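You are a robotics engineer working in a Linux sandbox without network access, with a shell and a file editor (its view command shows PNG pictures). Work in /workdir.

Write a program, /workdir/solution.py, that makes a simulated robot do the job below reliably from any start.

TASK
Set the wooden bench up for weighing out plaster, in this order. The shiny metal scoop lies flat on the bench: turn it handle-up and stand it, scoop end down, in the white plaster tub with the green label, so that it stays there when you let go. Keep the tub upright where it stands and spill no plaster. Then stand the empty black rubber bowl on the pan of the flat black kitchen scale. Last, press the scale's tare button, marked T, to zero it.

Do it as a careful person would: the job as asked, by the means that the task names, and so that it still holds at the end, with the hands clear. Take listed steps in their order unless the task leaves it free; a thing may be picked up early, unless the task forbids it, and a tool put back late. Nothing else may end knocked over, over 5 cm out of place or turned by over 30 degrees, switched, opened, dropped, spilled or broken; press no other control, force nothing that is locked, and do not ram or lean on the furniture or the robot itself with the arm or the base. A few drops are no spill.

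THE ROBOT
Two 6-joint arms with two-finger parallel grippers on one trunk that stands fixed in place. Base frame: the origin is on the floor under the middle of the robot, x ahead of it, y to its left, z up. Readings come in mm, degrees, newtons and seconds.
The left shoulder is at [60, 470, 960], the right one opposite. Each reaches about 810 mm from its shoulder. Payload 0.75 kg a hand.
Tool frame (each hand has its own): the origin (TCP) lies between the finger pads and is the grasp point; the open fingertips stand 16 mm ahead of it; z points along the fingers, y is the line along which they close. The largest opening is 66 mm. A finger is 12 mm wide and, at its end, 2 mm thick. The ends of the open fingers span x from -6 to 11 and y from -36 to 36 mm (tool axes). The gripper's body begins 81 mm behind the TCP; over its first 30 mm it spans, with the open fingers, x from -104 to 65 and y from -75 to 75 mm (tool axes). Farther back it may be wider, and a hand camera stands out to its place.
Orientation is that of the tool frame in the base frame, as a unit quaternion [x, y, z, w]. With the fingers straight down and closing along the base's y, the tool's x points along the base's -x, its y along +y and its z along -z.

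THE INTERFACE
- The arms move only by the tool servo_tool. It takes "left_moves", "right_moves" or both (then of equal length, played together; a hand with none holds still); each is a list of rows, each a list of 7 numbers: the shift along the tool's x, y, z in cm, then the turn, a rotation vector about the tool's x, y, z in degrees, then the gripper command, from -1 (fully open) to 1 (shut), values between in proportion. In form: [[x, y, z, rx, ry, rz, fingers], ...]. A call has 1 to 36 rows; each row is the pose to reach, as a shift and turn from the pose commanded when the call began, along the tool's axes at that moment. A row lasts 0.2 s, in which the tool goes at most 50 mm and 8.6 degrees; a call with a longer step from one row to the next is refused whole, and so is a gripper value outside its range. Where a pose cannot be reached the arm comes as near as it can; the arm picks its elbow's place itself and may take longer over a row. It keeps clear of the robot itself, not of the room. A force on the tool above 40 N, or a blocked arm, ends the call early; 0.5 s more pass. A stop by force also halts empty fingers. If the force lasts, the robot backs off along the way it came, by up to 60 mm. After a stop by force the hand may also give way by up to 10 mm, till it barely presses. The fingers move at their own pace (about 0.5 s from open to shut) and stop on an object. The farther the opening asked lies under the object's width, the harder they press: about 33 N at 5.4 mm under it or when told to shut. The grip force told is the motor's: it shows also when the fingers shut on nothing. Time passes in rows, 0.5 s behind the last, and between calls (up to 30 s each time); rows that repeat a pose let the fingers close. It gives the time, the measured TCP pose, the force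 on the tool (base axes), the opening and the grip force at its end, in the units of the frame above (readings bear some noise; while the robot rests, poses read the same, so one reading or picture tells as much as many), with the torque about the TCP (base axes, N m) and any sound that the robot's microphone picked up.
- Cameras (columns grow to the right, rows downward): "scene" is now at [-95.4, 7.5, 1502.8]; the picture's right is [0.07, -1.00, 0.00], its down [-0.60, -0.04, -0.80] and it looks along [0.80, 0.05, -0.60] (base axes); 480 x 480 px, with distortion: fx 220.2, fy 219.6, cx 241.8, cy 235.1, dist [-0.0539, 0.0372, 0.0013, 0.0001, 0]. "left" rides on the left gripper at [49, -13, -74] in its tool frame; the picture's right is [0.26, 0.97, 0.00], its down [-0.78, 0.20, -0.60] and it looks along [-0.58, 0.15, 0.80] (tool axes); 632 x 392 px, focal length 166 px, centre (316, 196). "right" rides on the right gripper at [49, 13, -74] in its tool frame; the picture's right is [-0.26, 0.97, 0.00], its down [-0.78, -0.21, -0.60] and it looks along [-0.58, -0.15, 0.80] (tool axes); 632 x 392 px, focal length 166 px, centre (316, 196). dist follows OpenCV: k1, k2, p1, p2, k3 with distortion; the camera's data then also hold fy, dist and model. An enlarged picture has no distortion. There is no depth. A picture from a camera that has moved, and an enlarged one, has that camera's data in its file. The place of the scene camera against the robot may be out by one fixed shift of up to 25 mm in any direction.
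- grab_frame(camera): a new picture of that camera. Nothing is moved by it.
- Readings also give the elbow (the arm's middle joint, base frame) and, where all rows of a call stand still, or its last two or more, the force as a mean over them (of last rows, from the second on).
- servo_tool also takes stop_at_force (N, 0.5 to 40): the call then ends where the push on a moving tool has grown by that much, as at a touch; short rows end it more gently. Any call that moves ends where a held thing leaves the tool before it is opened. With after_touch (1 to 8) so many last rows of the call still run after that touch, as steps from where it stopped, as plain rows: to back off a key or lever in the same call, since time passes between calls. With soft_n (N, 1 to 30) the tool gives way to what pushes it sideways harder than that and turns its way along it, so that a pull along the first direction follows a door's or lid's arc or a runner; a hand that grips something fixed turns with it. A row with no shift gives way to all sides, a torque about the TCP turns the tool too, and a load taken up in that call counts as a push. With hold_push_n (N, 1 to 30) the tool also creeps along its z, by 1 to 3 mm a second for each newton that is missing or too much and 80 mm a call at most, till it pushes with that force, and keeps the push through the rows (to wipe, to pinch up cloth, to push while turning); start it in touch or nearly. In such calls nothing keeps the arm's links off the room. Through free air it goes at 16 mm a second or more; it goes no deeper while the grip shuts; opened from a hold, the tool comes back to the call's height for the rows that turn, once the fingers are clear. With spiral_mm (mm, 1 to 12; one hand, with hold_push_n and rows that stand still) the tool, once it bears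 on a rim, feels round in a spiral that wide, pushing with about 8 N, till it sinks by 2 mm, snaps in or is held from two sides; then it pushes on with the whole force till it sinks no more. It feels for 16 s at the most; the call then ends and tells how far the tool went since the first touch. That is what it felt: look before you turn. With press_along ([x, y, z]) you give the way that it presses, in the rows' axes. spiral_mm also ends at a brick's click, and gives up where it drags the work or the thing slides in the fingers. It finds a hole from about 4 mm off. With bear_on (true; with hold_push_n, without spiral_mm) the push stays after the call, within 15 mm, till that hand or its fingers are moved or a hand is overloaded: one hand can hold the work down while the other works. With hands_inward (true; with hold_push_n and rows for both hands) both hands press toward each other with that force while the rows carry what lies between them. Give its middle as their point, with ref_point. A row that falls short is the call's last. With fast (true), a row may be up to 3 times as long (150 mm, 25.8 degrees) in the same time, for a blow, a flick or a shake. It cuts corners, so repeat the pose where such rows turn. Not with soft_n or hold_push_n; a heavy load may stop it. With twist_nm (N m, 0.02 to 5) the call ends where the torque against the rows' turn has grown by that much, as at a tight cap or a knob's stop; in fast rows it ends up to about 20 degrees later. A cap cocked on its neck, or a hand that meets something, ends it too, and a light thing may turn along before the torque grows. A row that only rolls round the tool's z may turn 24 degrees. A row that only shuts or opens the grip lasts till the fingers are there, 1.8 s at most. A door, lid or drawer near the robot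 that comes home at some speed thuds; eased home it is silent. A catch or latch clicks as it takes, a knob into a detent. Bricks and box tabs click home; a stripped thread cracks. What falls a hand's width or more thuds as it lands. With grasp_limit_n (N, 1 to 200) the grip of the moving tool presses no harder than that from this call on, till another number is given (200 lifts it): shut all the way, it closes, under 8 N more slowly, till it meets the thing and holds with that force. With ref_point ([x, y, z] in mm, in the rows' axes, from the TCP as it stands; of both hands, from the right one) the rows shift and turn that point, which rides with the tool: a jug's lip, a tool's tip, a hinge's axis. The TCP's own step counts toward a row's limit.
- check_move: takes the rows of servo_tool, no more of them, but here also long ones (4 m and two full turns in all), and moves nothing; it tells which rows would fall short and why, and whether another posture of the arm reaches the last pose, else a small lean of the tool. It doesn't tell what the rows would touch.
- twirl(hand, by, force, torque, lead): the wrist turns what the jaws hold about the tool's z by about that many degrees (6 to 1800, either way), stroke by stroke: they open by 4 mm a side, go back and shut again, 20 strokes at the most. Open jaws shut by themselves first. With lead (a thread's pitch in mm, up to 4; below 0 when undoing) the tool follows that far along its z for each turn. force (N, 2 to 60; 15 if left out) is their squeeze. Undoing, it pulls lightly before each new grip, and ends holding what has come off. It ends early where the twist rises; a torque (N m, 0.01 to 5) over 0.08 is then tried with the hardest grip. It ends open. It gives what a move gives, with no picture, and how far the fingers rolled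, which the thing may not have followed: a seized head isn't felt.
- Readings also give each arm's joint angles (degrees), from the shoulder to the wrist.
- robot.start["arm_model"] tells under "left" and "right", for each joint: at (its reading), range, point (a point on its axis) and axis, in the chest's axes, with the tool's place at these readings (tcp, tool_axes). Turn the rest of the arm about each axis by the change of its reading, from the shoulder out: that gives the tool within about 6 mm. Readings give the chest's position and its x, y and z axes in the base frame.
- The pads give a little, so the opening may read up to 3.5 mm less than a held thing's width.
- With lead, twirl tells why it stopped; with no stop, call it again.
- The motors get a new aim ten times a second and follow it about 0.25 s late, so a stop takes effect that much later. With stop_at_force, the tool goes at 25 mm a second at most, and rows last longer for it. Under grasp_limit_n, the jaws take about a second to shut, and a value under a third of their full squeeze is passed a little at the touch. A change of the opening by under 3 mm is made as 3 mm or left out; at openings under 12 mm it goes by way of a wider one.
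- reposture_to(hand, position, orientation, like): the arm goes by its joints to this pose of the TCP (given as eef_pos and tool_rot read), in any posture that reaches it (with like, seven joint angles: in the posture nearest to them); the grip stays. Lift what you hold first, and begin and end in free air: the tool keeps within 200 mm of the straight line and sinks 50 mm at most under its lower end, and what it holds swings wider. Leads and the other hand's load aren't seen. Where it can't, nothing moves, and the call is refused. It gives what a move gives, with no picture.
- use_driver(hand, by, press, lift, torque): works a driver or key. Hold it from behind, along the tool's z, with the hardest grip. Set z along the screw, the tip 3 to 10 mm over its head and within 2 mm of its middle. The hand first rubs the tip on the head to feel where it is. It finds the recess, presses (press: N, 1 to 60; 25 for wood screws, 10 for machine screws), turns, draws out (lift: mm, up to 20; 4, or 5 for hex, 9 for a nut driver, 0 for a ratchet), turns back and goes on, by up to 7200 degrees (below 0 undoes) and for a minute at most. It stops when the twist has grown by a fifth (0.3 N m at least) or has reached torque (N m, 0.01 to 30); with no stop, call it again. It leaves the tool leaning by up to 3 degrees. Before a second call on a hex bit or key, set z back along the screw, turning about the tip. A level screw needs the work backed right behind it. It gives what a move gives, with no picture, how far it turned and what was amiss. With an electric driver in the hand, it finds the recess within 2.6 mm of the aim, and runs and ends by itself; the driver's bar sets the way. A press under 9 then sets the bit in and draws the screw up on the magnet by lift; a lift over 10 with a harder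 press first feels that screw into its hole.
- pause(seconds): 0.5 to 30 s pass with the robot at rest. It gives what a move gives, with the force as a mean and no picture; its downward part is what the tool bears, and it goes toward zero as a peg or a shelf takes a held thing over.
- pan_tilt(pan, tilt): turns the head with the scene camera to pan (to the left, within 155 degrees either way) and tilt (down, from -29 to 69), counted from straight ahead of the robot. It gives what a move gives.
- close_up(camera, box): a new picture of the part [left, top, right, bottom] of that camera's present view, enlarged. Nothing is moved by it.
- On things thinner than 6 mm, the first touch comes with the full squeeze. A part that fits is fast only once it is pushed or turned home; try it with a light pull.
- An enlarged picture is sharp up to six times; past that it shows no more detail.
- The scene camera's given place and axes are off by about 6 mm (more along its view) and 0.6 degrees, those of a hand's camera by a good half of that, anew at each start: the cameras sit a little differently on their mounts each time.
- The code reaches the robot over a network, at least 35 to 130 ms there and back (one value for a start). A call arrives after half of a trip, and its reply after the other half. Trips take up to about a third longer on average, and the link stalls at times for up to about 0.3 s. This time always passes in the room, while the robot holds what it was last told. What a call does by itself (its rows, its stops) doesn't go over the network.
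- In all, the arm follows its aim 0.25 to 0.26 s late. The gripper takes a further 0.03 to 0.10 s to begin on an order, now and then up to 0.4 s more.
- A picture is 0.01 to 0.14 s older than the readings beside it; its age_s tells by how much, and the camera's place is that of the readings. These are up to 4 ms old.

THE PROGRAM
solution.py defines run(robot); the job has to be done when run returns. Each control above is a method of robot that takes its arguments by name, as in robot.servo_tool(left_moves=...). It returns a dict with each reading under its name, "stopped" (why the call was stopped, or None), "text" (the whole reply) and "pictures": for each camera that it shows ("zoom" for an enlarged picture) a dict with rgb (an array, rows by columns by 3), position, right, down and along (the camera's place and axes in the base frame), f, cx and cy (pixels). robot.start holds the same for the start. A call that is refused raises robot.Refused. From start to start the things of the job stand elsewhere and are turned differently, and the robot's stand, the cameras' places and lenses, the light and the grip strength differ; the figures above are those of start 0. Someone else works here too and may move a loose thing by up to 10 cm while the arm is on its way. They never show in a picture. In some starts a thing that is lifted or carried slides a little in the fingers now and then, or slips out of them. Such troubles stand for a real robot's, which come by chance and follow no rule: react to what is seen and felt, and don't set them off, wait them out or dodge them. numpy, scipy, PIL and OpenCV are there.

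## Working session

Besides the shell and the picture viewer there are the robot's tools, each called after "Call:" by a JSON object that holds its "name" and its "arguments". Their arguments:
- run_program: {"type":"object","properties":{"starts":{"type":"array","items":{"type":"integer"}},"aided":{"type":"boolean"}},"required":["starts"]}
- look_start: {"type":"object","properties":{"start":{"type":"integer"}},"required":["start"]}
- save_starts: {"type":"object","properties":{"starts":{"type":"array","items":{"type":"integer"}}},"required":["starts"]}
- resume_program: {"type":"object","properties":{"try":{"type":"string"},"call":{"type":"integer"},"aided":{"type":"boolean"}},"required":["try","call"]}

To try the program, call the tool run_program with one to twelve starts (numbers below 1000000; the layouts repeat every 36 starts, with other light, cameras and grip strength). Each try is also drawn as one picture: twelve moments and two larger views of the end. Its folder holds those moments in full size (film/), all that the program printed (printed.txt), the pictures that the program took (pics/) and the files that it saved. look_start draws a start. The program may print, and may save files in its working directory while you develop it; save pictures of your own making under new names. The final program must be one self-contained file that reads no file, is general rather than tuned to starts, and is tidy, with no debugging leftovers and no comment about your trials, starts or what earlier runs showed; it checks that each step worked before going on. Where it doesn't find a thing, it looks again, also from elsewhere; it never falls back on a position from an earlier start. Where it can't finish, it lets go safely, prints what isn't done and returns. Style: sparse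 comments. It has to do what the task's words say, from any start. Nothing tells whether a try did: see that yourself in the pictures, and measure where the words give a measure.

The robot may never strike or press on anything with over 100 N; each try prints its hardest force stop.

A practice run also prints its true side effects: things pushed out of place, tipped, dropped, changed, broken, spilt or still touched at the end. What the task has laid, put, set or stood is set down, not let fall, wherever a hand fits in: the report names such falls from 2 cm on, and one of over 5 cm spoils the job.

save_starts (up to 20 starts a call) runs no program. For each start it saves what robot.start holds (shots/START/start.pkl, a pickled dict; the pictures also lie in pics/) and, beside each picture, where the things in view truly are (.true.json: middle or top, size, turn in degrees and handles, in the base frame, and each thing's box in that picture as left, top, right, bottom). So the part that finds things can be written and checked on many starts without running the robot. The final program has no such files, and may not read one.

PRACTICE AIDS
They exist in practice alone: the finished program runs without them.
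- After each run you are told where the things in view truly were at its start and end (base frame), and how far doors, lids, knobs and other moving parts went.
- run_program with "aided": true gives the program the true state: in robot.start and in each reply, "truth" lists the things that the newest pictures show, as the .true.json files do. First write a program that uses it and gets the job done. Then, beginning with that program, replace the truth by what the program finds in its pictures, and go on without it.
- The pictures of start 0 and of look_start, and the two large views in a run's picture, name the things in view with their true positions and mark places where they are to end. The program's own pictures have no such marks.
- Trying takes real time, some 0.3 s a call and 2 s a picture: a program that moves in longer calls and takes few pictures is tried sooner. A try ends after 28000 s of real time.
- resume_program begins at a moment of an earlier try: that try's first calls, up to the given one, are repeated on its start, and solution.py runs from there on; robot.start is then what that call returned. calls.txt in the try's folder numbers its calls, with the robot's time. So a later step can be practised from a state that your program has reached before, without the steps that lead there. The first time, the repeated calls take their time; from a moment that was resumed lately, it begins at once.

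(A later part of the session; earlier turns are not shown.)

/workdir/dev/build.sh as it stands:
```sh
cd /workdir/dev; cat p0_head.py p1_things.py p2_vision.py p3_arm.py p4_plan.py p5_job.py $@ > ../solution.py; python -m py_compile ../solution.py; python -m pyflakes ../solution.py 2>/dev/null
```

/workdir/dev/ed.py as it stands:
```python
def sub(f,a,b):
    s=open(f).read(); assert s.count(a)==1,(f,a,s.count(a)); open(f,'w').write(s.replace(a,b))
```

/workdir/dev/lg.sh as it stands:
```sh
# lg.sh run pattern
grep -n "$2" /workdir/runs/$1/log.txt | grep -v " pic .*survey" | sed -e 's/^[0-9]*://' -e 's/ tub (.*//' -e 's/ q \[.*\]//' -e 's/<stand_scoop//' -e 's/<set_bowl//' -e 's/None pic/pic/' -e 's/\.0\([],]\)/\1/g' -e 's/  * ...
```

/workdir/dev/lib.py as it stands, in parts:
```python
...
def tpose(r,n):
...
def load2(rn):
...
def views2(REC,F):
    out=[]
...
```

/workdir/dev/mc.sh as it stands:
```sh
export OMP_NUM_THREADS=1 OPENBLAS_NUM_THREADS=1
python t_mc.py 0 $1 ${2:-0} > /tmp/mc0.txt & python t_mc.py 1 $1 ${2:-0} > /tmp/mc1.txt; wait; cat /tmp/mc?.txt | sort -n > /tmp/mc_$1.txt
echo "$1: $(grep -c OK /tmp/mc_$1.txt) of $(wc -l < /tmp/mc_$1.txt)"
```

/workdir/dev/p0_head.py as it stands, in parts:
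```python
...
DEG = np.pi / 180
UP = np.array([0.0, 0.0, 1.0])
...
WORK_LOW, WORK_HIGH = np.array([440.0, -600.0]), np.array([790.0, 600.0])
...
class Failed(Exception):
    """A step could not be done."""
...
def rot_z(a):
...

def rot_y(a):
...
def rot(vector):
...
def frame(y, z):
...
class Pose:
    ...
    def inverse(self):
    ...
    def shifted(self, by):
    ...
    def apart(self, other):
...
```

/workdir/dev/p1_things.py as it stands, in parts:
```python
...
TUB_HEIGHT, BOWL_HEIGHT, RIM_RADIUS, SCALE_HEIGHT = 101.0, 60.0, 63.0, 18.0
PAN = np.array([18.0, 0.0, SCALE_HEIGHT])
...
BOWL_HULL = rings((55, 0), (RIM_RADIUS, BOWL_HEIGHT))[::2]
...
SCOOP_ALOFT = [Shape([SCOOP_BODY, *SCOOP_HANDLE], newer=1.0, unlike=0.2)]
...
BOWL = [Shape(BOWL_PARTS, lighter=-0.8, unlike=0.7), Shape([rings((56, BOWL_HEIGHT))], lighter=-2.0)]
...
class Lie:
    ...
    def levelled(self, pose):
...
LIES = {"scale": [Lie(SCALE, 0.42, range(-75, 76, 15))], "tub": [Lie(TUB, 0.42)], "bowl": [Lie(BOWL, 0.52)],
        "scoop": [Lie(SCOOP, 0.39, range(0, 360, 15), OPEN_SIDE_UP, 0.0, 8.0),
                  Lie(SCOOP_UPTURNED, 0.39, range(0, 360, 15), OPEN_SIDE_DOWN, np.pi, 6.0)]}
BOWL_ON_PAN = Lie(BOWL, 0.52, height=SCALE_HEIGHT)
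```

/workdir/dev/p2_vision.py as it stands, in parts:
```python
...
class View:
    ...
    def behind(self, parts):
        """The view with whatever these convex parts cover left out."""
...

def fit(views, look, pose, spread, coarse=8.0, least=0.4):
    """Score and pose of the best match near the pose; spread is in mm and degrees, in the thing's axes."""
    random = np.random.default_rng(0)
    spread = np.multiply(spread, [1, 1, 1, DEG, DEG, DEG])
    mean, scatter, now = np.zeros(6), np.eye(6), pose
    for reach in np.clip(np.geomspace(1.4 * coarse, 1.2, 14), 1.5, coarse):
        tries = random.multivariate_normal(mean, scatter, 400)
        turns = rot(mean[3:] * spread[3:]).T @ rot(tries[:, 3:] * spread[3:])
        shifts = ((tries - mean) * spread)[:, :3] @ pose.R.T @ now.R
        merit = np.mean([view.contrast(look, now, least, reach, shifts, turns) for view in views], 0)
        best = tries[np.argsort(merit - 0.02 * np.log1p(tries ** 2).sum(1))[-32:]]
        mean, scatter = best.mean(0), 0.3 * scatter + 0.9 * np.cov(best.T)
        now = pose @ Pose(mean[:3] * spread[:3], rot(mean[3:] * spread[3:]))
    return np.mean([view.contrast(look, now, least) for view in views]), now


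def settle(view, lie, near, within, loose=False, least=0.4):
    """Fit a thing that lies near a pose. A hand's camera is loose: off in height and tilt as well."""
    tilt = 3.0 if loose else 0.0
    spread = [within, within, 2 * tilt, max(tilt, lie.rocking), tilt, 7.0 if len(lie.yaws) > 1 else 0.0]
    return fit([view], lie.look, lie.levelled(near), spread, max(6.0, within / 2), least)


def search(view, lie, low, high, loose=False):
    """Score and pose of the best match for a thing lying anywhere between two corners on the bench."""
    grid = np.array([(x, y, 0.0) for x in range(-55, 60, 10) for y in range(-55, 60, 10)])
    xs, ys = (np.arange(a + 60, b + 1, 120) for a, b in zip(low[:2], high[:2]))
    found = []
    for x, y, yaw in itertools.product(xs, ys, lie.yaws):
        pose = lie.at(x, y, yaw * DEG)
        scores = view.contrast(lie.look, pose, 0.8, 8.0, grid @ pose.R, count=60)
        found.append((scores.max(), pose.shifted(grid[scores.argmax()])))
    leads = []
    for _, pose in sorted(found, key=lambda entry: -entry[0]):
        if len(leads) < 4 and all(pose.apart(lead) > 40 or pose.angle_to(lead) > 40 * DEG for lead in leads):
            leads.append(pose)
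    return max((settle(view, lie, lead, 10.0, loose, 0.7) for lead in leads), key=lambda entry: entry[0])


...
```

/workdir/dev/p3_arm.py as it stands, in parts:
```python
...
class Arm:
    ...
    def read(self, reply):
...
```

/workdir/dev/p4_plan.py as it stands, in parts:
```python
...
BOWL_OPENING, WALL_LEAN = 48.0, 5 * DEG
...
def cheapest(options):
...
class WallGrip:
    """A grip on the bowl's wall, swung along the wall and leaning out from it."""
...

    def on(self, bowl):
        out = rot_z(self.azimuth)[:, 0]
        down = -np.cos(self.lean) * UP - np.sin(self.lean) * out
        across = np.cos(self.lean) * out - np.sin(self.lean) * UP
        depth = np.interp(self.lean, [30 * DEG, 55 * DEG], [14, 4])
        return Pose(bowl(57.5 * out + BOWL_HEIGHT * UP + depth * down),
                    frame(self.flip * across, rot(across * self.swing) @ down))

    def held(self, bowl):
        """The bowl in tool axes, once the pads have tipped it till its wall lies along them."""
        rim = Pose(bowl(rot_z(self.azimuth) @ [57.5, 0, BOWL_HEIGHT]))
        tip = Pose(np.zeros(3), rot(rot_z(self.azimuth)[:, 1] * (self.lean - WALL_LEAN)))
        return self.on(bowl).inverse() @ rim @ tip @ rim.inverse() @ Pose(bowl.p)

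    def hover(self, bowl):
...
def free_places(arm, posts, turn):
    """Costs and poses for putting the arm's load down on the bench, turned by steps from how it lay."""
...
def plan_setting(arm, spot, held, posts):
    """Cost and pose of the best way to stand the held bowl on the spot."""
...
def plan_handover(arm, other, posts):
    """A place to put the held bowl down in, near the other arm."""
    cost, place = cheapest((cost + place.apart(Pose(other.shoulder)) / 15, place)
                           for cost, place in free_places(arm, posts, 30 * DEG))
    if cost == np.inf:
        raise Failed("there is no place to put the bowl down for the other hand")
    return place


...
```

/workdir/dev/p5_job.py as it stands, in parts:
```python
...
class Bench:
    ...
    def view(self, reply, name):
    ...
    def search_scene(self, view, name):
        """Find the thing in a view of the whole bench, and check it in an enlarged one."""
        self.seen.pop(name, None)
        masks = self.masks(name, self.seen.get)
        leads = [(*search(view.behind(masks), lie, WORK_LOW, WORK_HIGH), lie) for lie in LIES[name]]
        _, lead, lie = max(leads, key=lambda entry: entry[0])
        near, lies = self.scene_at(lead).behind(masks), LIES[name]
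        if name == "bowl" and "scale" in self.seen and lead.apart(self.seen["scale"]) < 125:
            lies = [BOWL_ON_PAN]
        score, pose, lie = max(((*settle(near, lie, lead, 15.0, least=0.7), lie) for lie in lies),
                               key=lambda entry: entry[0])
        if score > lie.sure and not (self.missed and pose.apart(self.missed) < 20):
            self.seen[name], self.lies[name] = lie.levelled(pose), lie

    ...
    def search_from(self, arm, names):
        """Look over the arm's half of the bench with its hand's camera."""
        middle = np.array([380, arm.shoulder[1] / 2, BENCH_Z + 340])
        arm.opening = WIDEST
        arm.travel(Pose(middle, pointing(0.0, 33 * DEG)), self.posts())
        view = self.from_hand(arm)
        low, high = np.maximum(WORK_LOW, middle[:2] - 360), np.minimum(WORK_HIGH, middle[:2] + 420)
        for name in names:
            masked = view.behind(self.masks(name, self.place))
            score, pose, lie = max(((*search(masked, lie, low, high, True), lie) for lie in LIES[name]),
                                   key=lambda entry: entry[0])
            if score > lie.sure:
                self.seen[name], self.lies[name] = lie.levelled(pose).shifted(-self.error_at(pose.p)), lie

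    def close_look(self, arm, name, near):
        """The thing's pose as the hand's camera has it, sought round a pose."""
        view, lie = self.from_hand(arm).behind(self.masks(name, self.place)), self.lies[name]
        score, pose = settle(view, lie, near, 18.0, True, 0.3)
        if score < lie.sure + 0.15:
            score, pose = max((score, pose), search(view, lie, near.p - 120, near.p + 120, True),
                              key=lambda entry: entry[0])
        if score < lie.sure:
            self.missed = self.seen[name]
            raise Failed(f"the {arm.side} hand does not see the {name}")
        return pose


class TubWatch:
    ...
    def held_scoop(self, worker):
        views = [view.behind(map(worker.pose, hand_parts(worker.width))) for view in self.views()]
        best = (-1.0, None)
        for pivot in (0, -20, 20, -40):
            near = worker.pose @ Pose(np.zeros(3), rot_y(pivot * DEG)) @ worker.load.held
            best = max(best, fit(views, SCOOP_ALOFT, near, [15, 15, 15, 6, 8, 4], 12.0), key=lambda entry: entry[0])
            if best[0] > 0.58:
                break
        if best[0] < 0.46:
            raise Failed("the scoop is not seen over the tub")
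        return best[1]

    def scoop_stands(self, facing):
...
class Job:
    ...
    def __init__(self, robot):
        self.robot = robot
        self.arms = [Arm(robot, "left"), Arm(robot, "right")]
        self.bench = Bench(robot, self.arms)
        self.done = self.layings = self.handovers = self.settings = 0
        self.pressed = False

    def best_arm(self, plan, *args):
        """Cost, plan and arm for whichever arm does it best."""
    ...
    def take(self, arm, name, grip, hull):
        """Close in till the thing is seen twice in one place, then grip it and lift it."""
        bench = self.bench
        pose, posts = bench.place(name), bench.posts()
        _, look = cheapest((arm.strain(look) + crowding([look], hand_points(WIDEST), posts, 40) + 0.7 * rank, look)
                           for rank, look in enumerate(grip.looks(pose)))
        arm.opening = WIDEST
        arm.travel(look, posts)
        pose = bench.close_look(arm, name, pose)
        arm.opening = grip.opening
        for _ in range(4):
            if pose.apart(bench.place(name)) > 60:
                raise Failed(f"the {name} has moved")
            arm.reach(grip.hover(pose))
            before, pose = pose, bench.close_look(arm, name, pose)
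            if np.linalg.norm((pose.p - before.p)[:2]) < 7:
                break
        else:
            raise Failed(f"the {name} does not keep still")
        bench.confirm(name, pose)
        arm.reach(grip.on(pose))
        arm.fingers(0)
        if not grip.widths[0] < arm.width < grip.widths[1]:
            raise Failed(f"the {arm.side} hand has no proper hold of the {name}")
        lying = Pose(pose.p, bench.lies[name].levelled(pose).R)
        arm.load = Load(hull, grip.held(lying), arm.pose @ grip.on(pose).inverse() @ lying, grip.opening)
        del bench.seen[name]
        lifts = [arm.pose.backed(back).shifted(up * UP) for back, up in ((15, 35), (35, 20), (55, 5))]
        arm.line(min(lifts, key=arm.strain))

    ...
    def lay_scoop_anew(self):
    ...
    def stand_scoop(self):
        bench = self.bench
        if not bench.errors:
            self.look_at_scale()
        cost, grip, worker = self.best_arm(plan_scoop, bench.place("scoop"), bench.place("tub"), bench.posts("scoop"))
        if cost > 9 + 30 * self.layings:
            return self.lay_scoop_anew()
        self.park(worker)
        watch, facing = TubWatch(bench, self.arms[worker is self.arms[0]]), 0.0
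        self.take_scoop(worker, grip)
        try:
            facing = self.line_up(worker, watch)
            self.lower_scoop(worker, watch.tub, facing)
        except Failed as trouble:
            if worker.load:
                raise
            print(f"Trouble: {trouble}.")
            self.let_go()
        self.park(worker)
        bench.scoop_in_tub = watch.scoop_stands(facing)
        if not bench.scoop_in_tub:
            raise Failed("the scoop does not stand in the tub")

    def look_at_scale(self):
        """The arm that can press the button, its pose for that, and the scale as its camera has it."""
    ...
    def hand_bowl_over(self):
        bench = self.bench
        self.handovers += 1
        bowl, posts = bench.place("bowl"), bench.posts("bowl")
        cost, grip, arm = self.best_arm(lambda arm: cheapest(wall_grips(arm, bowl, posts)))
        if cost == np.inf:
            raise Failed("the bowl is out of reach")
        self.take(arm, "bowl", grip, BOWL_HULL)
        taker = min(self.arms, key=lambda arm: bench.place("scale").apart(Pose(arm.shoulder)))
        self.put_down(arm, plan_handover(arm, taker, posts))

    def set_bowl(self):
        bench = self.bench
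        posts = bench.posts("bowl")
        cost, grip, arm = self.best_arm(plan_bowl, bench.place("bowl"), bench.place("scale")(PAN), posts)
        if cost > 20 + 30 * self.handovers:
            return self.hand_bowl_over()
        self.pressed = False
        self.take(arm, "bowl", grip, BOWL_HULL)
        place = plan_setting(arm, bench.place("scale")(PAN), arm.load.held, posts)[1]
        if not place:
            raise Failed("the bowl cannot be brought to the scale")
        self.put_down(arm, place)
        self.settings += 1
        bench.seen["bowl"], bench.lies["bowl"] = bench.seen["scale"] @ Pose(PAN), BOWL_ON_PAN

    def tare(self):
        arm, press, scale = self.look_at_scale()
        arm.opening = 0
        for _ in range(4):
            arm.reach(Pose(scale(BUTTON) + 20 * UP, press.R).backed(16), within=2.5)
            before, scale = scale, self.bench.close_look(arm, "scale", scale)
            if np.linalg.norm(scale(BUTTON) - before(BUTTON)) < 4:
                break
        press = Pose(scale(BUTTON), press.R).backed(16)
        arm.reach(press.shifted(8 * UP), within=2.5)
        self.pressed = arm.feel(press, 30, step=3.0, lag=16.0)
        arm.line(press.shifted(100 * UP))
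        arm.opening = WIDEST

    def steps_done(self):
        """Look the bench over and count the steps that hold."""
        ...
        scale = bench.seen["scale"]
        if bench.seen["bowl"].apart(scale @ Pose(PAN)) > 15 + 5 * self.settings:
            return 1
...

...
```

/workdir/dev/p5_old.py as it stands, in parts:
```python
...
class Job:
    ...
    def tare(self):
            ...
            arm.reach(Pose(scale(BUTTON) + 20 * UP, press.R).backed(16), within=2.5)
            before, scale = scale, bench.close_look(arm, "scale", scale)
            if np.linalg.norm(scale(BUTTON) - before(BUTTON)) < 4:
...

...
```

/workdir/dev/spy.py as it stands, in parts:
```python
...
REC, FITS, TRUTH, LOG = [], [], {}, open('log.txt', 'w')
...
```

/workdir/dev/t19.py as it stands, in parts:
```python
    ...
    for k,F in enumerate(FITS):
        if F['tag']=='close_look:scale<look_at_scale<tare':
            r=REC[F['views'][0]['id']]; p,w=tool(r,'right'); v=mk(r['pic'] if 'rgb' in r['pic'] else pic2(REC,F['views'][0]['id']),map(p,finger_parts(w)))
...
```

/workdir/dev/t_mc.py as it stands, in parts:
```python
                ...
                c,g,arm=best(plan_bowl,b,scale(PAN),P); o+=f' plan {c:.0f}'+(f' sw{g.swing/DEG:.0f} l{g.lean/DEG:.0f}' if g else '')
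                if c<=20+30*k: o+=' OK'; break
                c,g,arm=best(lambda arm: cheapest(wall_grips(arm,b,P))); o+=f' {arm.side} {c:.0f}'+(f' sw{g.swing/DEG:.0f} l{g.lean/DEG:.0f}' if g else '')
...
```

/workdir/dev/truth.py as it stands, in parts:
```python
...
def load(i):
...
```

```bash
cd /workdir/dev && export OMP_NUM_THREADS=1 OPENBLAS_NUM_THREADS=1; sed -e "s/close_look:scale<look_at_scale<tare/close_look:scale<tare/" t19.py > t20.py; python t20.py | sed 's/search.*//'
```

```text
016_start15 scale 0.93 bowl 0.00 [-0.  -0.   0.5] true [6. 7. 0.] 
016_start32 scale 0.91 bowl 0.59 [-3.2 72.8  9.6] true [-9. -7.  0.] 
016_start32 scale 0.92 bowl 0.00 [-0.   0.   1.4] true [-9. -7.  0.] 
016_start5 scale 0.90 bowl 0.00 [-0.1  0.   0.1] true [-8.  7.  0.] 
016_start5 scale 0.92 bowl 0.00 [-0.1 -0.  -0.3] true [-8.  7.  0.] 
027_start36 scale 0.90 bowl 0.91 [ 4.7 19.7 27.4] true [-6.  0.  0.] 
027_start38 scale 0.92 bowl 0.32 [-44.2  31.    2.4] true [  5. -14.   0.] 
027_start38 scale 0.92 bowl 0.00 [-0.  0.  1.] true [  5. -14.   0.] 
027_start39 scale 0.93 bowl 0.00 [-0.1  0.  -1.1] true [-2. 11.  0.] 
027_start39 scale 0.94 bowl 0.00 [-0.   0.  -1.2] true [-2. 11.  0.] 
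027_start40 scale 0.93 bowl 0.00 [-0.1  0.  -0. ] true [ 6. -6.  0.] 
027_start44 scale 0.91 bowl 0.00 [-0.   0.  -3.4] true [-44.   3.   0.] 
027_start44 scale 0.91 bowl 0.00 [-0.   0.  -2.6] true [-3.  3.  0.] 
027_start45 scale 0.95 bowl 0.00 [-0.  0.  0.] true [16. -1.  0.] 
027_start45 scale 0.94 bowl 0.00 [-0.1  0.  -0.3] true [16. -1.  0.] 
027_start46 scale 0.93 bowl 0.00 [-0.1  0.  -1.7] true [8. 8. 0.] 
027_start46 scale 0.93 bowl 0.00 [-0.1  0.  -1.8] true [8. 8. 0.] 
027_start49 scale 0.92 bowl 0.00 [-0.1  0.  -0. ] true [-2.  4.  0.] 
027_start52 scale 0.91 bowl 0.62 [-91.7 -30.  -14.8] true [ -9. -14.   0.] 
027_start52 scale 0.91 bowl 0.64 [-91.6 -27.1 -15.5] true [ -9. -14.   0.] 
027_start53 scale 0.95 bowl 0.00 [-0.1  0.  -3.3] true [ 5. 10.  0.] 
027_start53 scale 0.94 bowl 0.00 [-0.1  0.  -4.1] true [ 5. 10.  0.] 
027_start55 scale 0.93 bowl 0.00 [-0.  0. -2.] true [15.  5.  0.] 
027_start55 scale 0.92 bowl 0.00 [-0.   0.  -1.9] true [15.  5.  0.] 
027_start56 scale 0.90 bowl 0.00 [-0.1  0.  -2.7] true [-5. -3.  0.] 
```

```bash
cd /workdir/dev && export OMP_NUM_THREADS=1 OPENBLAS_NUM_THREADS=1; python - <<'EOF'
from ed import sub
sub('p5_job.py','''        self.done = self.layings = self.handovers = self.settings = 0
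''','''        self.done = self.layings = self.settings = 0
        self.aim_off = np.zeros(3)
''')
sub('p5_job.py','''        self.handovers += 1
''','')
sub('p5_job.py','''        posts = bench.posts("bowl")
        cost, grip, arm = self.best_arm(plan_bowl, bench.place("bowl"), bench.place("scale")(PAN), posts)
        if cost > 20 + 30 * self.handovers:
            return self.hand_bowl_over()
        self.pressed = False
        self.take(arm, "bowl", grip, BOWL_HULL)
        place = plan_setting(arm, bench.place("scale")(PAN), arm.load.held, posts)[1]
''','''        miss = bench.seen["bowl"].p - bench.seen["scale"](PAN)
        if self.settings and np.linalg.norm(miss) < 35:
            self.aim_off = 0.5 * self.aim_off - 0.7 * miss
        spot, posts = bench.place("scale")(PAN) + self.aim_off, bench.posts("bowl")
        cost, grip, arm = self.best_arm(plan_bowl, bench.place("bowl"), spot, posts)
        if cost == np.inf:
            self.hand_bowl_over()
            return
        self.pressed = False
        self.take(arm, "bowl", grip, BOWL_HULL)
        place = plan_setting(arm, spot, arm.load.held, posts)[1]
''')
sub('p5_job.py','''            return self.lay_scoop_anew()
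''','''            self.lay_scoop_anew()
            return
''')
sub('p5_job.py','''        arm, press, scale = self.look_at_scale()
        arm.opening = 0
''','''        bench = self.bench
        bowl_on_scale = bench.seen["scale"].inverse() @ bench.seen["bowl"]
        arm, press, scale = self.look_at_scale()
        if bench.close_look(arm, "bowl", scale @ bowl_on_scale).apart(scale @ bowl_on_scale) > 25:
            raise Failed("the bowl has moved")
        arm.opening = 0
''')
sub('p5_job.py','before, scale = scale, self.bench.close_look(arm, "scale", scale)','before, scale = scale, bench.close_look(arm, "scale", scale)')
sub('p4_plan.py','''    cost, place = cheapest((cost + place.apart(Pose(other.shoulder)) / 15, place)
                           for cost, place in free_places(arm, posts, 30 * DEG))
''','''    shoulder = Pose(other.shoulder)
    cost, place = cheapest((cost + place.apart(shoulder) / 15, place) for cost, place in free_places(arm, posts, 30 * DEG)
                           if place.apart(shoulder) < arm.load.source.apart(shoulder) - 20)
''')
sub('t_mc.py','if c<=20+30*k','if c<np.inf')
EOF
cat > x4.py <<'EOF'
_run = run
def run(robot):
    r = robot.pause(seconds=0.5)
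    robot.start = dict(r, arm_model={s: {'point': [0, [60, y, 0]]} for s, y in (('left', 470), ('right', -470))}); robot.start['chest position'] = [0, 0, 960]
    init = Job.__init__
    def init2(self, robot):
        init(self, robot); self.bench.scoop_in_tub = True
    Job.__init__ = init2
    cost = WallGrip.cost
    WallGrip.cost = lambda g, *a: cost(g, *a) + (0 if JOB.settings or abs(g.lean / DEG - LEAN) < 1 else np.inf)
    down = Job.put_down
    def put_down(self, arm, place):
        self.robot.grab_frame(camera='scene'); t = TRUTH['rubber bowl']; b = arm.pose @ arm.load.held
        print('held: true', t['centre'], t['tilt'], 'model', b([0, 0, 30]), round(np.arccos(b.R[2, 2]) / DEG), 'w', arm.width, 'aim', place.p)
        down(self, arm, place)
        self.robot.grab_frame(camera='scene'); print('put', TRUTH['rubber bowl']['centre'])
    Job.put_down = put_down
    Job.tare = lambda self: sys.exit()
    try: _run(robot)
    except SystemExit: pass
LEAN = 55
EOF
sh build.sh spy.py x4.py
```

```text
(no output)
```

Call:
{"name": "resume_program", "arguments": {"try": "027_start55", "call": 88, "aided": true}}

```text
start 55: the program ran to its end; ended at 265 s after 50 calls; force stops 0; side effects: none; picture: runs/028_start55/film.png
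truly, at the start (base frame, mm): flour scoop middle [654.0, 406.0, 901.0], turned 25.0 degrees; plaster tub middle [612.0, 238.0, 930.0], turned 84.0 degrees; rubber bowl middle [630.0, 34.0, 910.0], turned -115.0 degrees; kitchen scale pan top [628.0, -180.0, 898.0], turned -90.0 degrees
truly, at the end (base frame, mm): flour scoop middle [588.0, 257.0, 985.0], turned 140.0 degrees; plaster tub middle [611.0, 239.0, 930.0], turned 83.0 degrees; rubber bowl middle [617.0, -176.0, 928.0], turned -179.0 degrees; kitchen scale tare button middle [524.0, -235.0, 899.0], slid to -0.0 (shut 0.0, open 2.0)
truly, parts that move: cordless driver chuck turns from 0 (shut) to 360 (open) degrees: -0 at the start, -0 to -0 on the way, -0 at the end; kitchen scale tare button slides from 0 (shut) to 2 (open) mm: -0 at the start, -0 to -0 on the way, -0 at the end; cordless driver trigger slides from 0 (shut) to 8 (open) mm: -0 at the start, -0 to -0 on the way, -0 at the end
Trouble: the right hand has no proper hold of the bowl.
held: true [687.0, 26.0, 987.0] 44 model [ 665.3   35.  1003.4] 50 w 1.9 aim [ 612.9 -166.   898. ]
put [617.0, -176.0, 928.0]
calls 49 pics 19 clock 234.0 cpu 14
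```

```bash
cd /workdir/dev && grep -E "take:bowl|pic .*survey<" ../runs/028_start55/log.txt | grep -v search_scene | sed -e 's/scoop (.*bowl/bowl/' -e 's/<set_bowl//' -e 's/ F \[[^]]*\]//' -e 's/  */ /g' | cut -c1-130; sed -i 's/^LEAN = .*/LEAN = 45/' x4.py; sh build.sh spy.py x4.py
```

```text
4 None pic 0 survey<steps_done bowl ([630.0, 34.0, 910.0], -115.0, 0, None)
5 None pic 1 survey<steps_done bowl ([630.0, 34.0, 910.0], -115.0, 0, None)
9 181.8 travel<take:bowl right [ 448.2 -427.1 1343.8] w 66.0 q [19.3, -19.1, 0.0, 78.5, -31.1, 58.4, -26.5] 
10 187.3 travel<take:bowl right [ 522.2 -13.2 1016.5] w 66.0 q [51.6, 30.4, 0.0, 72.1, -47.4, 32.3, -18.1] 
12 None pic 5 close_look:bowl<take:bowl bowl ([630.0, 34.0, 910.0], -115.0, 0, None)
 fit 15 close_look:bowl<take:bowl BOWL 0.93 [617.7 53.9 890. ] d [-12.4 43.1 10. ] [-0.4 -3.4 0. ]
13 190.6 reach<take:bowl right [540.4 45.1 988.8] w 66.0 q [53.8, 45.4, 0.0, 50.6, -42.1, 38.6, -24.1] 
15 None pic 6 close_look:bowl<take:bowl bowl ([630.0, 34.0, 910.0], -115.0, 0, None)
 fit 16 close_look:bowl<take:bowl BOWL 0.92 [618.3 50.3 892.3] d [ 0.6 -3.6 12.3] [-0.7 -3.1 0. ]
16 193.6 reach<take:bowl right [560.7 51. 947.3] w 66.0 q [52.5, 52.3, 0.0, 45.5, -42.6, 36.6, -23.7] 
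17 195.2 fingers<take:bowl right [561.5 52.2 948.6] w 0.0 q [52.5, 52.3, 0.0, 45.5, -43.3, 36.0, -22.8] 
22 None pic 7 survey<steps_done bowl ([688.0, 36.0, 910.0], -116.0, 0, None)
26 225.8 travel<take:bowl right [ 544.9 -249.6 1307.1] w 66.0 q [21.8, -0.1, 0.0, 70.4, 11.8, 36.2, -73.2] 
27 229.8 travel<take:bowl right [ 579.4 6.3 1008.5] w 66.0 q [41.4, 38.2, 0.0, 63.7, 15.4, 15.0, -82.8] 
29 None pic 11 close_look:bowl<take:bowl bowl ([688.0, 36.0, 910.0], -116.0, 0, None)
 fit 32 close_look:bowl<take:bowl BOWL 0.89 [679.3 46.3 887.4] d [ 1.6 -5.6 7.4] [ 0.4 -2.8 0. ]
30 232.8 reach<take:bowl right [605.3 28.8 979.9] w 66.0 q [41.4, 48.5, 0.0, 49.9, 12.0, 18.7, -79.3] 
32 None pic 12 close_look:bowl<take:bowl bowl ([688.0, 36.0, 910.0], -116.0, 0, None)
 fit 33 close_look:bowl<take:bowl BOWL 0.87 [677.2 43. 888. ] d [-2.1 -3.3 8. ] [-0.4 -3.5 -0. ]
33 235.9 reach<take:bowl right [618.8 42.1 939.5] w 66.0 q [41.5, 56.6, 0.0, 42.5, 12.0, 17.8, -79.3] 
34 237.5 fingers<take:bowl right [619. 43.3 940.3] w 1.9 q [41.6, 56.8, 0.0, 42.0, 11.5, 17.9, -78.8] 
35 239.2 take:bowl right [608.5 34.6 976.7] w 1.9 q [41.7, 50.7, 0.0, 46.3, 9.7, 20.3, -77.1] 
46 None pic 15 survey<steps_done bowl ([617.0, -176.0, 928.0], -179.0, 0, None)
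```

Call:
{"name": "resume_program", "arguments": {"try": "027_start55", "call": 88, "aided": true}}

```text
start 55: the program ran to its end; ended at 351 s after 112 calls; force stops 0; side effects: none; picture: runs/029_start55/film.png
truly, at the start (base frame, mm): flour scoop middle [654.0, 406.0, 901.0], turned 25.0 degrees; plaster tub middle [612.0, 238.0, 930.0], turned 84.0 degrees; rubber bowl middle [630.0, 34.0, 910.0], turned -115.0 degrees; kitchen scale pan top [628.0, -180.0, 898.0], turned -90.0 degrees
truly, at the end (base frame, mm): flour scoop middle [588.0, 257.0, 985.0], turned 140.0 degrees; plaster tub middle [611.0, 239.0, 930.0], turned 83.0 degrees; rubber bowl middle [614.0, -181.0, 928.0], turned -128.0 degrees; kitchen scale tare button middle [524.0, -235.0, 899.0], slid to -0.0 (shut 0.0, open 2.0)
truly, parts that move: kitchen scale tare button slides from 0 (shut) to 2 (open) mm: -0 at the start, -0 to -0 on the way, -0 at the end; cordless driver chuck turns from 0 (shut) to 360 (open) degrees: -0 at the start, -0 to -0 on the way, -0 at the end; laser measure key slides from 0 (shut) to 4 (open) mm: -0 at the start, -0 to -0 on the way, -0 at the end
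held: true [608.0, 16.0, 979.0] 36 model [591.3  22.6 996.7] 40 w 1.9 aim [ 624.8 -205.5  898. ]
put [627.0, -205.0, 928.0]
held: true [632.0, -213.0, 982.0] 2 model [ 632.3 -209.3  987.3] 0 w 2.2 aim [ 617.3 -152.9  898. ]
put [617.0, -151.0, 928.0]
held: true [620.0, -156.0, 978.0] 2 model [ 615.2 -152.8  986.9] 0 w 3.3 aim [ 650.5 -182.2  898. ]
put [656.0, -185.0, 928.0]
held: true [644.0, -207.0, 978.0] 1 model [ 642.4 -203.5  988.1] 0 w 2.5 aim [ 611.2 -176.8  898. ]
put [614.0, -181.0, 928.0]
calls 111 pics 38 clock 322.0 cpu 20
```

```bash
cd /workdir/dev && export OMP_NUM_THREADS=1 OPENBLAS_NUM_THREADS=1; python - <<'EOF'
from ed import sub
sub('p4_plan.py','''        depth = np.interp(self.lean, [30 * DEG, 55 * DEG], [14, 4])
        return Pose(bowl(57.5 * out + BOWL_HEIGHT * UP + depth * down),
                    frame(self.flip * across, rot(across * self.swing) @ down))
''','''        return Pose(self.rim(bowl) + 14 * down, frame(self.flip * across, rot(across * self.swing) @ down))
''')
sub('p4_plan.py','''    def on(self, bowl):
''','''    def rim(self, bowl):
        return bowl.p + rot_z(self.azimuth) @ [57.5, 0, BOWL_HEIGHT]

    def on(self, bowl):
''')
sub('p4_plan.py','''        rim = Pose(bowl(rot_z(self.azimuth) @ [57.5, 0, BOWL_HEIGHT]))
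        tip = Pose(np.zeros(3), rot(rot_z(self.azimuth)[:, 1] * (self.lean - WALL_LEAN)))
        return self.on(bowl).inverse() @ rim @ tip @ rim.inverse() @ Pose(bowl.p)
''','''        tipped = Pose(self.rim(bowl), rot(rot_z(self.azimuth)[:, 1] * (self.lean - WALL_LEAN)))
        return self.on(bowl).inverse() @ tipped @ Pose(bowl.p - tipped.p)
''')
sub('p5_job.py','''        self.done = self.layings = self.settings = 0
        self.aim_off = np.zeros(3)
''','''        self.done = self.layings = 0
        self.settings = []  # how far from the pan, as the scene camera has it, the bowl was aimed each time
''')
sub('p5_job.py','''        miss = bench.seen["bowl"].p - bench.seen["scale"](PAN)
        if self.settings and np.linalg.norm(miss) < 35:
            self.aim_off = 0.5 * self.aim_off - 0.7 * miss
        spot, posts = bench.place("scale")(PAN) + self.aim_off, bench.posts("bowl")
''','''        pan, posts = bench.seen["scale"](PAN), bench.posts("bowl")
        spot, miss = bench.place("scale")(PAN), bench.seen["bowl"].p - pan
        if self.settings:
            spot = pan + self.settings[-1] - 0.7 * miss * (np.linalg.norm(miss) < 35)
''')
sub('p5_job.py','''        self.settings += 1
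''','''        self.settings.append(spot - pan)
''')
sub('p5_job.py','15 + 5 * self.settings','15 + 5 * len(self.settings)')
EOF
sed -i 's/^LEAN = .*/LEAN = 55/' x4.py; sh build.sh spy.py x4.py; sh mc.sh bowl 1; grep -v "^[0-9]* \[[^]]*\]  plan [0-9] " /tmp/mc_bowl.txt
```

```text
bowl: 35 of 36
8 [650.  25.]  plan 14 sw50 l35 OK (1s)
10 [703. -71.]  plan 11 sw-50 l15 OK (1s)
19 [597.  77.]  plan 11 sw-50 l25 OK (1s)
20 [682. -18.]  plan 17 sw-50 l25 OK (1s)
21 [770. -77.]  plan inf left inf FAIL out of reach (1s)
29 [690. -32.]  plan 13 sw50 l25 OK (1s)
32 [661.  36.]  plan 25 sw40 l45 OK (1s)
33 [723. -96.]  plan 12 sw-40 l35 OK (1s)
```

Call:
{"name": "resume_program", "arguments": {"try": "027_start55", "call": 88, "aided": true}}

```text
start 55: the program ran to its end; ended at 305 s after 83 calls; force stops 0; side effects: none; picture: runs/030_start55/film.png
truly, at the start (base frame, mm): flour scoop middle [654.0, 406.0, 901.0], turned 25.0 degrees; plaster tub middle [612.0, 238.0, 930.0], turned 84.0 degrees; rubber bowl middle [630.0, 34.0, 910.0], turned -115.0 degrees; kitchen scale pan top [628.0, -180.0, 898.0], turned -90.0 degrees
truly, at the end (base frame, mm): flour scoop middle [588.0, 257.0, 985.0], turned 140.0 degrees; plaster tub middle [611.0, 239.0, 930.0], turned 83.0 degrees; rubber bowl middle [628.0, -185.0, 928.0], turned -171.0 degrees; kitchen scale tare button middle [524.0, -235.0, 899.0], slid to -0.0 (shut 0.0, open 2.0)
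truly, parts that move: kitchen scale tare button slides from 0 (shut) to 2 (open) mm: -0 at the start, -0 to -0 on the way, -0 at the end; cordless driver chuck turns from 0 (shut) to 360 (open) degrees: -0 at the start, -0 to -0 on the way, -0 at the end; laser measure key slides from 0 (shut) to 4 (open) mm: -0 at the start, -0 to -0 on the way, -0 at the end
held: true [610.0, 10.0, 980.0] 46 model [ 576.6   32.2 1005.2] 50 w 1.9 aim [ 624.8 -205.5  898. ]
put [624.0, -213.0, 928.0]
Trouble: the bowl does not keep still.
held: true [614.0, -221.0, 986.0] 2 model [ 611.6 -216.4  989.7] 1 w 1.9 aim [ 626.4 -181.6  898. ]
put [628.0, -185.0, 928.0]
calls 82 pics 31 clock 274.1 cpu 20
```

```bash
cd /workdir/dev && export OMP_NUM_THREADS=1 OPENBLAS_NUM_THREADS=1; grep "fit.*close_look:bowl" ../runs/030_start55/log.txt | cut -c1-120;  grep "fit.*close_look:bowl" ../runs/027_start45/log.txt | cut -c1-120; F=$(grep "fit.*close_look:bowl" ../runs/030_start55/log.txt | awk '{print $2}' | sed -n '3,7p' | paste -sd,); G=$(grep "fit.*close_look:bowl" ../runs/027_start45/log.txt | awk '{print $2}' | tail -n 1); python sf.py 3 300 0 030_start55:$F 027_start45:$G
```

```text
      fit 15 close_look:bowl<take:bowl<set_bowl BOWL 0.94 [618.1  53.6 888.9] d [-12.3  42.8   8.9] [-0.3 -3.4  0. ]
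      fit 16 close_look:bowl<take:bowl<set_bowl BOWL 0.91 [615.8  44.5 893.6] d [-2.3 -9.1 13.6] [-0.1 -2.3 -0. ]
      fit 17 close_look:bowl<take:bowl<set_bowl BOWL 0.92 [617.7  50.7 891.5] d [ 1.9  6.2 11.5] [-0.1 -3.1  0. ]
      fit 33 close_look:bowl<take:bowl<set_bowl BOWL 0.66 [ 644.9 -206.6  901.9] d [35.  -6.7  3.9] [1.2 4.1 0. ]
      fit 36 close_look:bowl<take:bowl<set_bowl BOWL 0.71 [ 598.6 -209.6  902.1] d [-34.4   4.1   4.1] [ 0.2 -1.3  0. ]
      fit 37 close_look:bowl<take:bowl<set_bowl BOWL 0.6 [ 588.9 -211.5  897.6] d [-9.7 -1.9 -0.4] [-0.7 -0.3  0. ]
      fit 40 close_look:bowl<take:bowl<set_bowl BOWL 0.7 [ 596.4 -210.2  901.6] d [-32.7   2.3   3.6] [ 0.1 -1.8 -0. ]
      fit 41 close_look:bowl<take:bowl<set_bowl BOWL 0.59 [ 586.  -212.   898.3] d [-10.4  -1.7   0.3] [-1.4 -0.3 -0. ]
      fit 59 close_look:bowl<take:bowl<set_bowl BOWL 0.64 [ 642.2 -207.7  903.2] d [32.4 -7.8  5.2] [0.5 2.2 0. ]
      fit 62 close_look:bowl<take:bowl<set_bowl BOWL 0.84 [ 629.  -209.9  904. ] d [-2.9  1.4  6. ] [-0.4 -3.1 -0. ]
      fit 58 close_look:bowl<take:bowl<set_bowl BOWL 0.88 [651.7 -85.2 885.1] d [-7.2  1.6  5.1] [2.5 0.1 0. ]
      fit 59 close_look:bowl<take:bowl<set_bowl BOWL 0.9 [651.4 -87.2 883.4] d [-0.2 -2.   3.4] [2.5 0.3 0. ]
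      fit 75 close_look:bowl<take:bowl<set_bowl BOWL 0.79 [ 611.8 -281.5  894.5] d [-1.1  7.1 -3.5] [ 0.8 11.6  0. ]
      fit 76 close_look:bowl<take:bowl<set_bowl BOWL 0.77 [ 607.  -283.3  898.6] d [-4.8 -1.8  0.6] [-0.2 12.  -0. ]
      fit 92 close_look:bowl<take:bowl<set_bowl BOWL 0.67 [ 614.3 -274.5  898.8] d [ 0.6 -0.5  0.8] [ 1.6 -1.1  0. ]
      fit 93 close_look:bowl<take:bowl<set_bowl BOWL 0.6 [ 568.8 -281.2  901.8] d [-45.5  -6.8   3.8] [ 0.  -0.3 -0. ]
```

View /workdir/m.png

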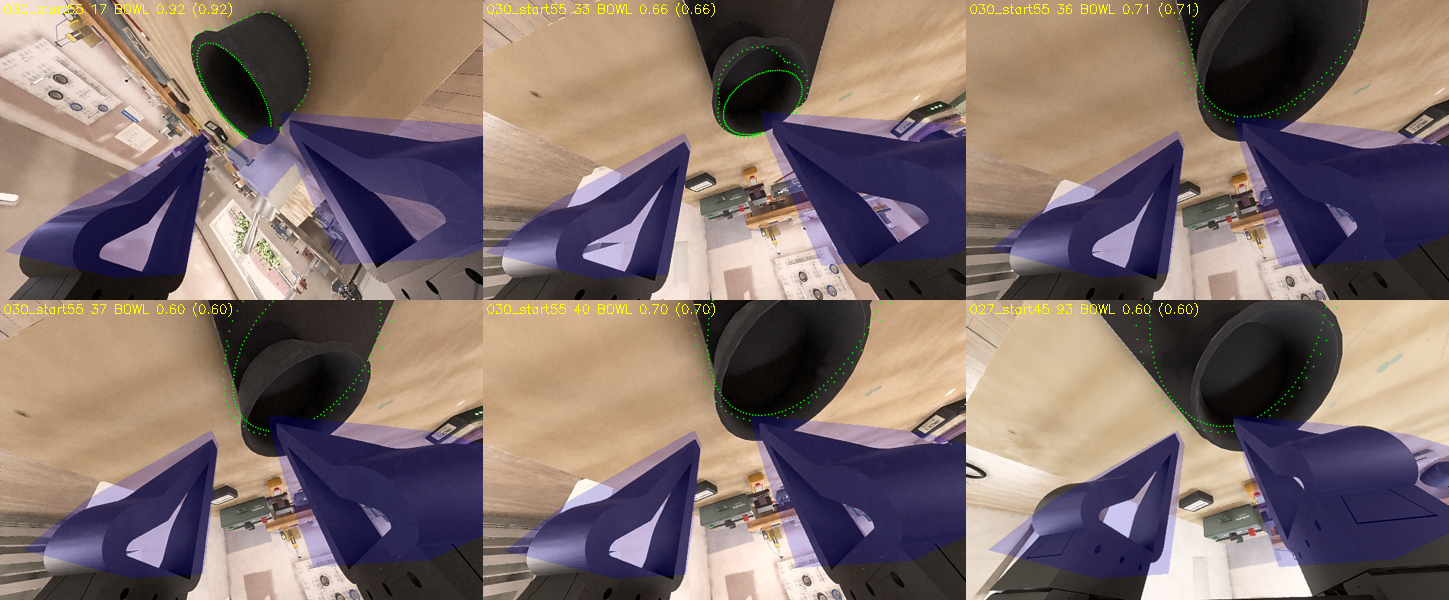

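```bash
cd /workdir/dev && export OMP_NUM_THREADS=1 OPENBLAS_NUM_THREADS=1; cat > t21.py <<'EOF'
exec(open('/workdir/dev/lib.py').read())
for rn in ('027_start44','027_start45','027_start55','029_start55','030_start55'):
    REC,FITS=load2(rn)
    for k,F in enumerate(FITS):
        if F['tag'].startswith('close_look:bowl<take') and F['prior'][0][2]>890:
            v=views2(REC,F)[0]; tb=tpose(REC[F['views'][0]['id']],'bowl'); near=Pose(*F['prior'])
            res=[settle(v,BOWL_ON_PAN,tb.shifted(d),6.0,True,0.3) for d in ([0,0,0],[8,0,0],[-8,0,0],[0,8,0],[0,-8,0])]
            s,b=max(res,key=lambda e:e[0])
            s1,b1=settle(v,BOWL_ON_PAN,near,8.0,True,0.3)
            s2,b2=fit([v],BOWL,BOWL_ON_PAN.levelled(near),[12,12,6,3,3,0],4.0,0.3)
            s3,b3=search(v,BOWL_ON_PAN,near.p-120,near.p+120,True)
            f=lambda s,p:f'{s:.2f} {np.round(p-b.p).astype(int)}'
            print(rn,k,'prior',np.round(near.p-b.p)[:2].astype(int),f'best {s:.2f}',np.round(b.p-tb.p).astype(int),'| was',f(F['score'],F['pose'][0]),'| w8',f(s1,b1.p),'| c4',f(s2,b2.p),'| search',f(s3,b3.p))
EOF
python t21.py
```

```text
027_start44 89 prior [  8 -13] best 0.70 [-6 13  3] | was 0.68 [ 6 -2 -1] | w8 0.68 [ 7 -3 -1] | c4 0.69 [ 8 -7  1] | search 0.68 [ 8 -3 -1]
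027_start44 90 prior [ 2 -2] best 0.72 [-3 13  2] | was 0.69 [-3  0  1] | w8 0.72 [0 0 0] | c4 0.72 [-1  1  0] | search 0.69 [ 0 -6  7]
027_start45 75 prior [10 -6] best 0.74 [3 5 2] | was 0.79 [ 9  1 -6] | w8 0.79 [ 8  1 -5] | c4 0.73 [ 2  1 -2] | search 0.79 [ 8  1 -5]
027_start45 76 prior [5 1] best 0.78 [7 4 0] | was 0.77 [0 0 0] | w8 0.78 [0 0 0] | c4 0.78 [0 0 0] | search 0.78 [0 0 0]
027_start45 92 prior [0 2] best 0.69 [8 1 5] | was 0.67 [ 0  1 -4] | w8 0.60 [ 3  4 -4] | c4 0.69 [ 1  1 -1] | search 0.68 [ 2  0 -3]
027_start45 93 prior [1 2] best 0.72 [8 0 5] | was 0.60 [-45  -5  -1] | w8 0.73 [0 0 0] | c4 0.68 [-4  1  3] | search 0.77 [ 5  2 -1]
027_start55 151 prior [7 0] best 0.82 [ 3  3 11] | was 0.80 [ 2  1 -2] | w8 0.81 [ 2  1 -1] | c4 0.82 [ 2  0 -1] | search 0.81 [ 3  0 -1]
027_start55 152 prior [1 1] best 0.77 [ 4  3 12] | was 0.77 [1 0 0] | w8 0.77 [0 0 0] | c4 0.77 [0 0 0] | search 0.76 [ 3  0 -1]
029_start55 32 prior [-12   4] best 0.74 [ 3  3 14] | was 0.67 [15  1 -7] | w8 0.70 [ 3 -1  0] | c4 0.76 [ 3 -1 -1] | search 0.67 [14  0 -6]
029_start55 33 prior [10 -1] best 0.74 [ 8  5 11] | was 0.69 [10  3 -5] | w8 0.68 [ 7  1 -4] | c4 0.68 [11  3 -6] | search 0.69 [ 6  1 -3]
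029_start55 49 prior [17  8] best 0.80 [ 2  1 12] | was 0.69 [16  6 -8] | w8 0.69 [16  6 -8] | c4 0.70 [15  6 -8] | search 0.79 [ 3  2 -3]
029_start55 50 prior [23  9] best 0.80 [-5 -2 15] | was 0.74 [ 8  5 -2] | w8 0.73 [10  5 -3] | c4 0.80 [0 0 0] | search 0.74 [ 8  5 -2]
029_start55 51 prior [9 5] best 0.79 [-6 -2 16] | was 0.72 [ 9  6 -5] | w8 0.73 [ 9  5 -3] | c4 0.76 [ 4  0 -1] | search 0.76 [ 6  6 -5]
029_start55 67 prior [-1  2] best 0.72 [ 4 -1 12] | was 0.70 [ 2  2 -2] | w8 0.72 [ 1  1 -1] | c4 0.71 [ 1  1 -1] | search 0.71 [ 3  1 -3]
029_start55 68 prior [ 3 -1] best 0.74 [ 2  2 12] | was 0.73 [ 1  0 -1] | w8 0.73 [1 0 0] | c4 0.74 [0 0 0] | search 0.73 [ 1  1 -1]
030_start55 33 prior [-25  14] best 0.66 [11  0  2] | was 0.66 [10  7  2] | w8 0.72 [-3  3  8] | c4 0.72 [-3  3  8] | search 0.67 [-2  0  2]
030_start55 36 prior [ 6 -3] best 0.86 [3 2 7] | was 0.71 [-28   1  -3] | w8 0.86 [ 0  1 -1] | c4 0.86 [ 1  2 -1] | search 0.69 [12  6 -4]
030_start55 37 prior [-28   3] best 0.74 [ 3  0 11] | was 0.60 [-38   1 -11] | w8 0.60 [-38   1 -12] | c4 0.60 [-38   2 -11] | search 0.72 [ 2  0 -1]
030_start55 40 prior [ 1 -2] best 0.84 [4 3 7] | was 0.70 [-31   0  -3] | w8 0.84 [0 0 0] | c4 0.84 [0 0 0] | search 0.68 [11  2 -3]
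030_start55 41 prior [-32   0] best 0.76 [ 5  3 10] | was 0.59 [-43  -2 -10] | w8 0.60 [-42  -2 -11] | c4 0.60 [-42  -1 -10] | search 0.75 [1 0 0]
030_start55 59 prior [-25  13] best 0.66 [10  0  3] | was 0.64 [8 6 2] | w8 0.72 [-3  3  7] | c4 0.73 [-2  2  7] | search 0.73 [-3  2  7]
030_start55 62 prior [ 4 -1] best 0.84 [3 3 7] | was 0.84 [2 0 0] | w8 0.84 [0 0 0] | c4 0.84 [1 0 0] | search 0.70 [10  3 -3]
```

```bash
cd /workdir/dev && export OMP_NUM_THREADS=1 OPENBLAS_NUM_THREADS=1; python - <<'EOF'
from ed import sub
sub('p2_vision.py','spread, max(6.0, within / 2), least)','spread, within / 2, least)')
sub('p2_vision.py','settle(view, lie, lead, 10.0, loose, 0.7)','settle(view, lie, lead, 12.0, loose, 0.7)')
sub('p5_job.py','''        score, pose = settle(view, lie, near, 18.0, True, 0.3)
        if score < lie.sure + 0.15:
            score, pose = max((score, pose), search(view, lie, near.p - 120, near.p + 120, True),
                              key=lambda entry: entry[0])
''','''        score, pose = best(settle(view, lie, near, within, True, 0.3) for within in (18.0, 8.0))
        if score < lie.sure + 0.15:
            score, pose = best([(score, pose), search(view, lie, near.p - 120, near.p + 120, True)])
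''')
sub('p2_vision.py','''def fit(views,''','''def best(matches):
    """Of tuples that begin with a score, the highest."""
    return max(matches, key=lambda match: match[0])


def fit(views,''')
sub('p2_vision.py','''        best = tries[np.argsort(merit - 0.02 * np.log1p(tries ** 2).sum(1))[-32:]]
        mean, scatter = best.mean(0), 0.3 * scatter + 0.9 * np.cov(best.T)''','''        elite = tries[np.argsort(merit - 0.02 * np.log1p(tries ** 2).sum(1))[-32:]]
        mean, scatter = elite.mean(0), 0.3 * scatter + 0.9 * np.cov(elite.T)''')
sub('p2_vision.py','''    return max((settle(view, lie, lead, 12.0, loose, 0.7) for lead in leads), key=lambda entry: entry[0])''','''    return best(settle(view, lie, lead, 12.0, loose, 0.7) for lead in leads)''')
sub('p5_job.py','''        leads = [(*search(view.behind(masks), lie, WORK_LOW, WORK_HIGH), lie) for lie in LIES[name]]
        _, lead, lie = max(leads, key=lambda entry: entry[0])
''','''        _, lead = best(search(view.behind(masks), lie, WORK_LOW, WORK_HIGH) for lie in LIES[name])
''')
sub('p5_job.py','''        score, pose, lie = max(((*settle(near, lie, lead, 15.0, least=0.7), lie) for lie in lies),
                               key=lambda entry: entry[0])
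''','''        score, pose, lie = best((*settle(near, lie, lead, 15.0, least=0.7), lie) for lie in lies)
''')
sub('p5_job.py','''            score, pose, lie = max(((*search(masked, lie, low, high, True), lie) for lie in LIES[name]),
                                   key=lambda entry: entry[0])
''','''            score, pose, lie = best((*search(masked, lie, low, high, True), lie) for lie in LIES[name])
''')
sub('p5_job.py','''        best = (-1.0, None)
        for pivot in (0, -20, 20, -40):
            near = worker.pose @ Pose(np.zeros(3), rot_y(pivot * DEG)) @ worker.load.held
            best = max(best, fit(views, SCOOP_ALOFT, near, [15, 15, 15, 6, 8, 4], 12.0), key=lambda entry: entry[0])
            if best[0] > 0.58:
                break
        if best[0] < 0.46:
            raise Failed("the scoop is not seen over the tub")
        return best[1]
''','''        score, scoop = -1.0, None
        for pivot in (0, -20, 20, -40):
            near = worker.pose @ Pose(np.zeros(3), rot_y(pivot * DEG)) @ worker.load.held
            score, scoop = best([(score, scoop), fit(views, SCOOP_ALOFT, near, [15, 15, 15, 6, 8, 4], 12.0)])
            if score > 0.58:
                break
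        if score < 0.46:
            raise Failed("the scoop is not seen over the tub")
        return scoop
''')
s=open('p4_plan.py').read()
import re
s=re.sub(r'\bbest\b(?=( =|\[|,|\]|\n|\)))','plan',s)
open('p4_plan.py','w').write(s)
EOF
grep -n "\bbest\b\|\bplan\b" p4_plan.py; sh build.sh spy.py
```

```text
33:    """Cost and facing of the best way to stand the held scoop in the tub."""
34:    grip, plan = held.inverse(), (np.inf, 0.0)
40:        if cost < plan[0]:
41:            plan = min(plan, (cost + crowding([down], hand_points(50), posts), facing))
42:    return plan
71:        # The neck holds best; a hand that leans over the scoop end needs more room.
134:    """Cost and grip of the best way to take the scoop so that it can go straight into the tub."""
135:    plan = (np.inf, None)
139:        if standing < plan[0]:
141:            plan = cheapest([plan] + [(standing + grip.cost(arm, scoop, posts), grip) for grip in grips])
142:    return plan
175:    """Cost and pose of the best way to stand the held bowl on the spot."""
176:    plan = (np.inf, None)
182:        if cost < plan[0]:
183:            plan = cheapest([plan, (cost + crowding(poses, hand_points(BOWL_OPENING)[4:], posts, 30), place)])
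184:    return plan
188:    """Costs and grips for taking the bowl, the best first."""
195:    """Cost and grip of the best way to take the bowl to the spot."""
196:    plan = (np.inf, None)
198:        if cost < plan[0]:
199:            plan = cheapest([plan, (cost + plan_setting(arm, spot, grip.held(bowl), posts)[0], grip)])
200:    return plan
```

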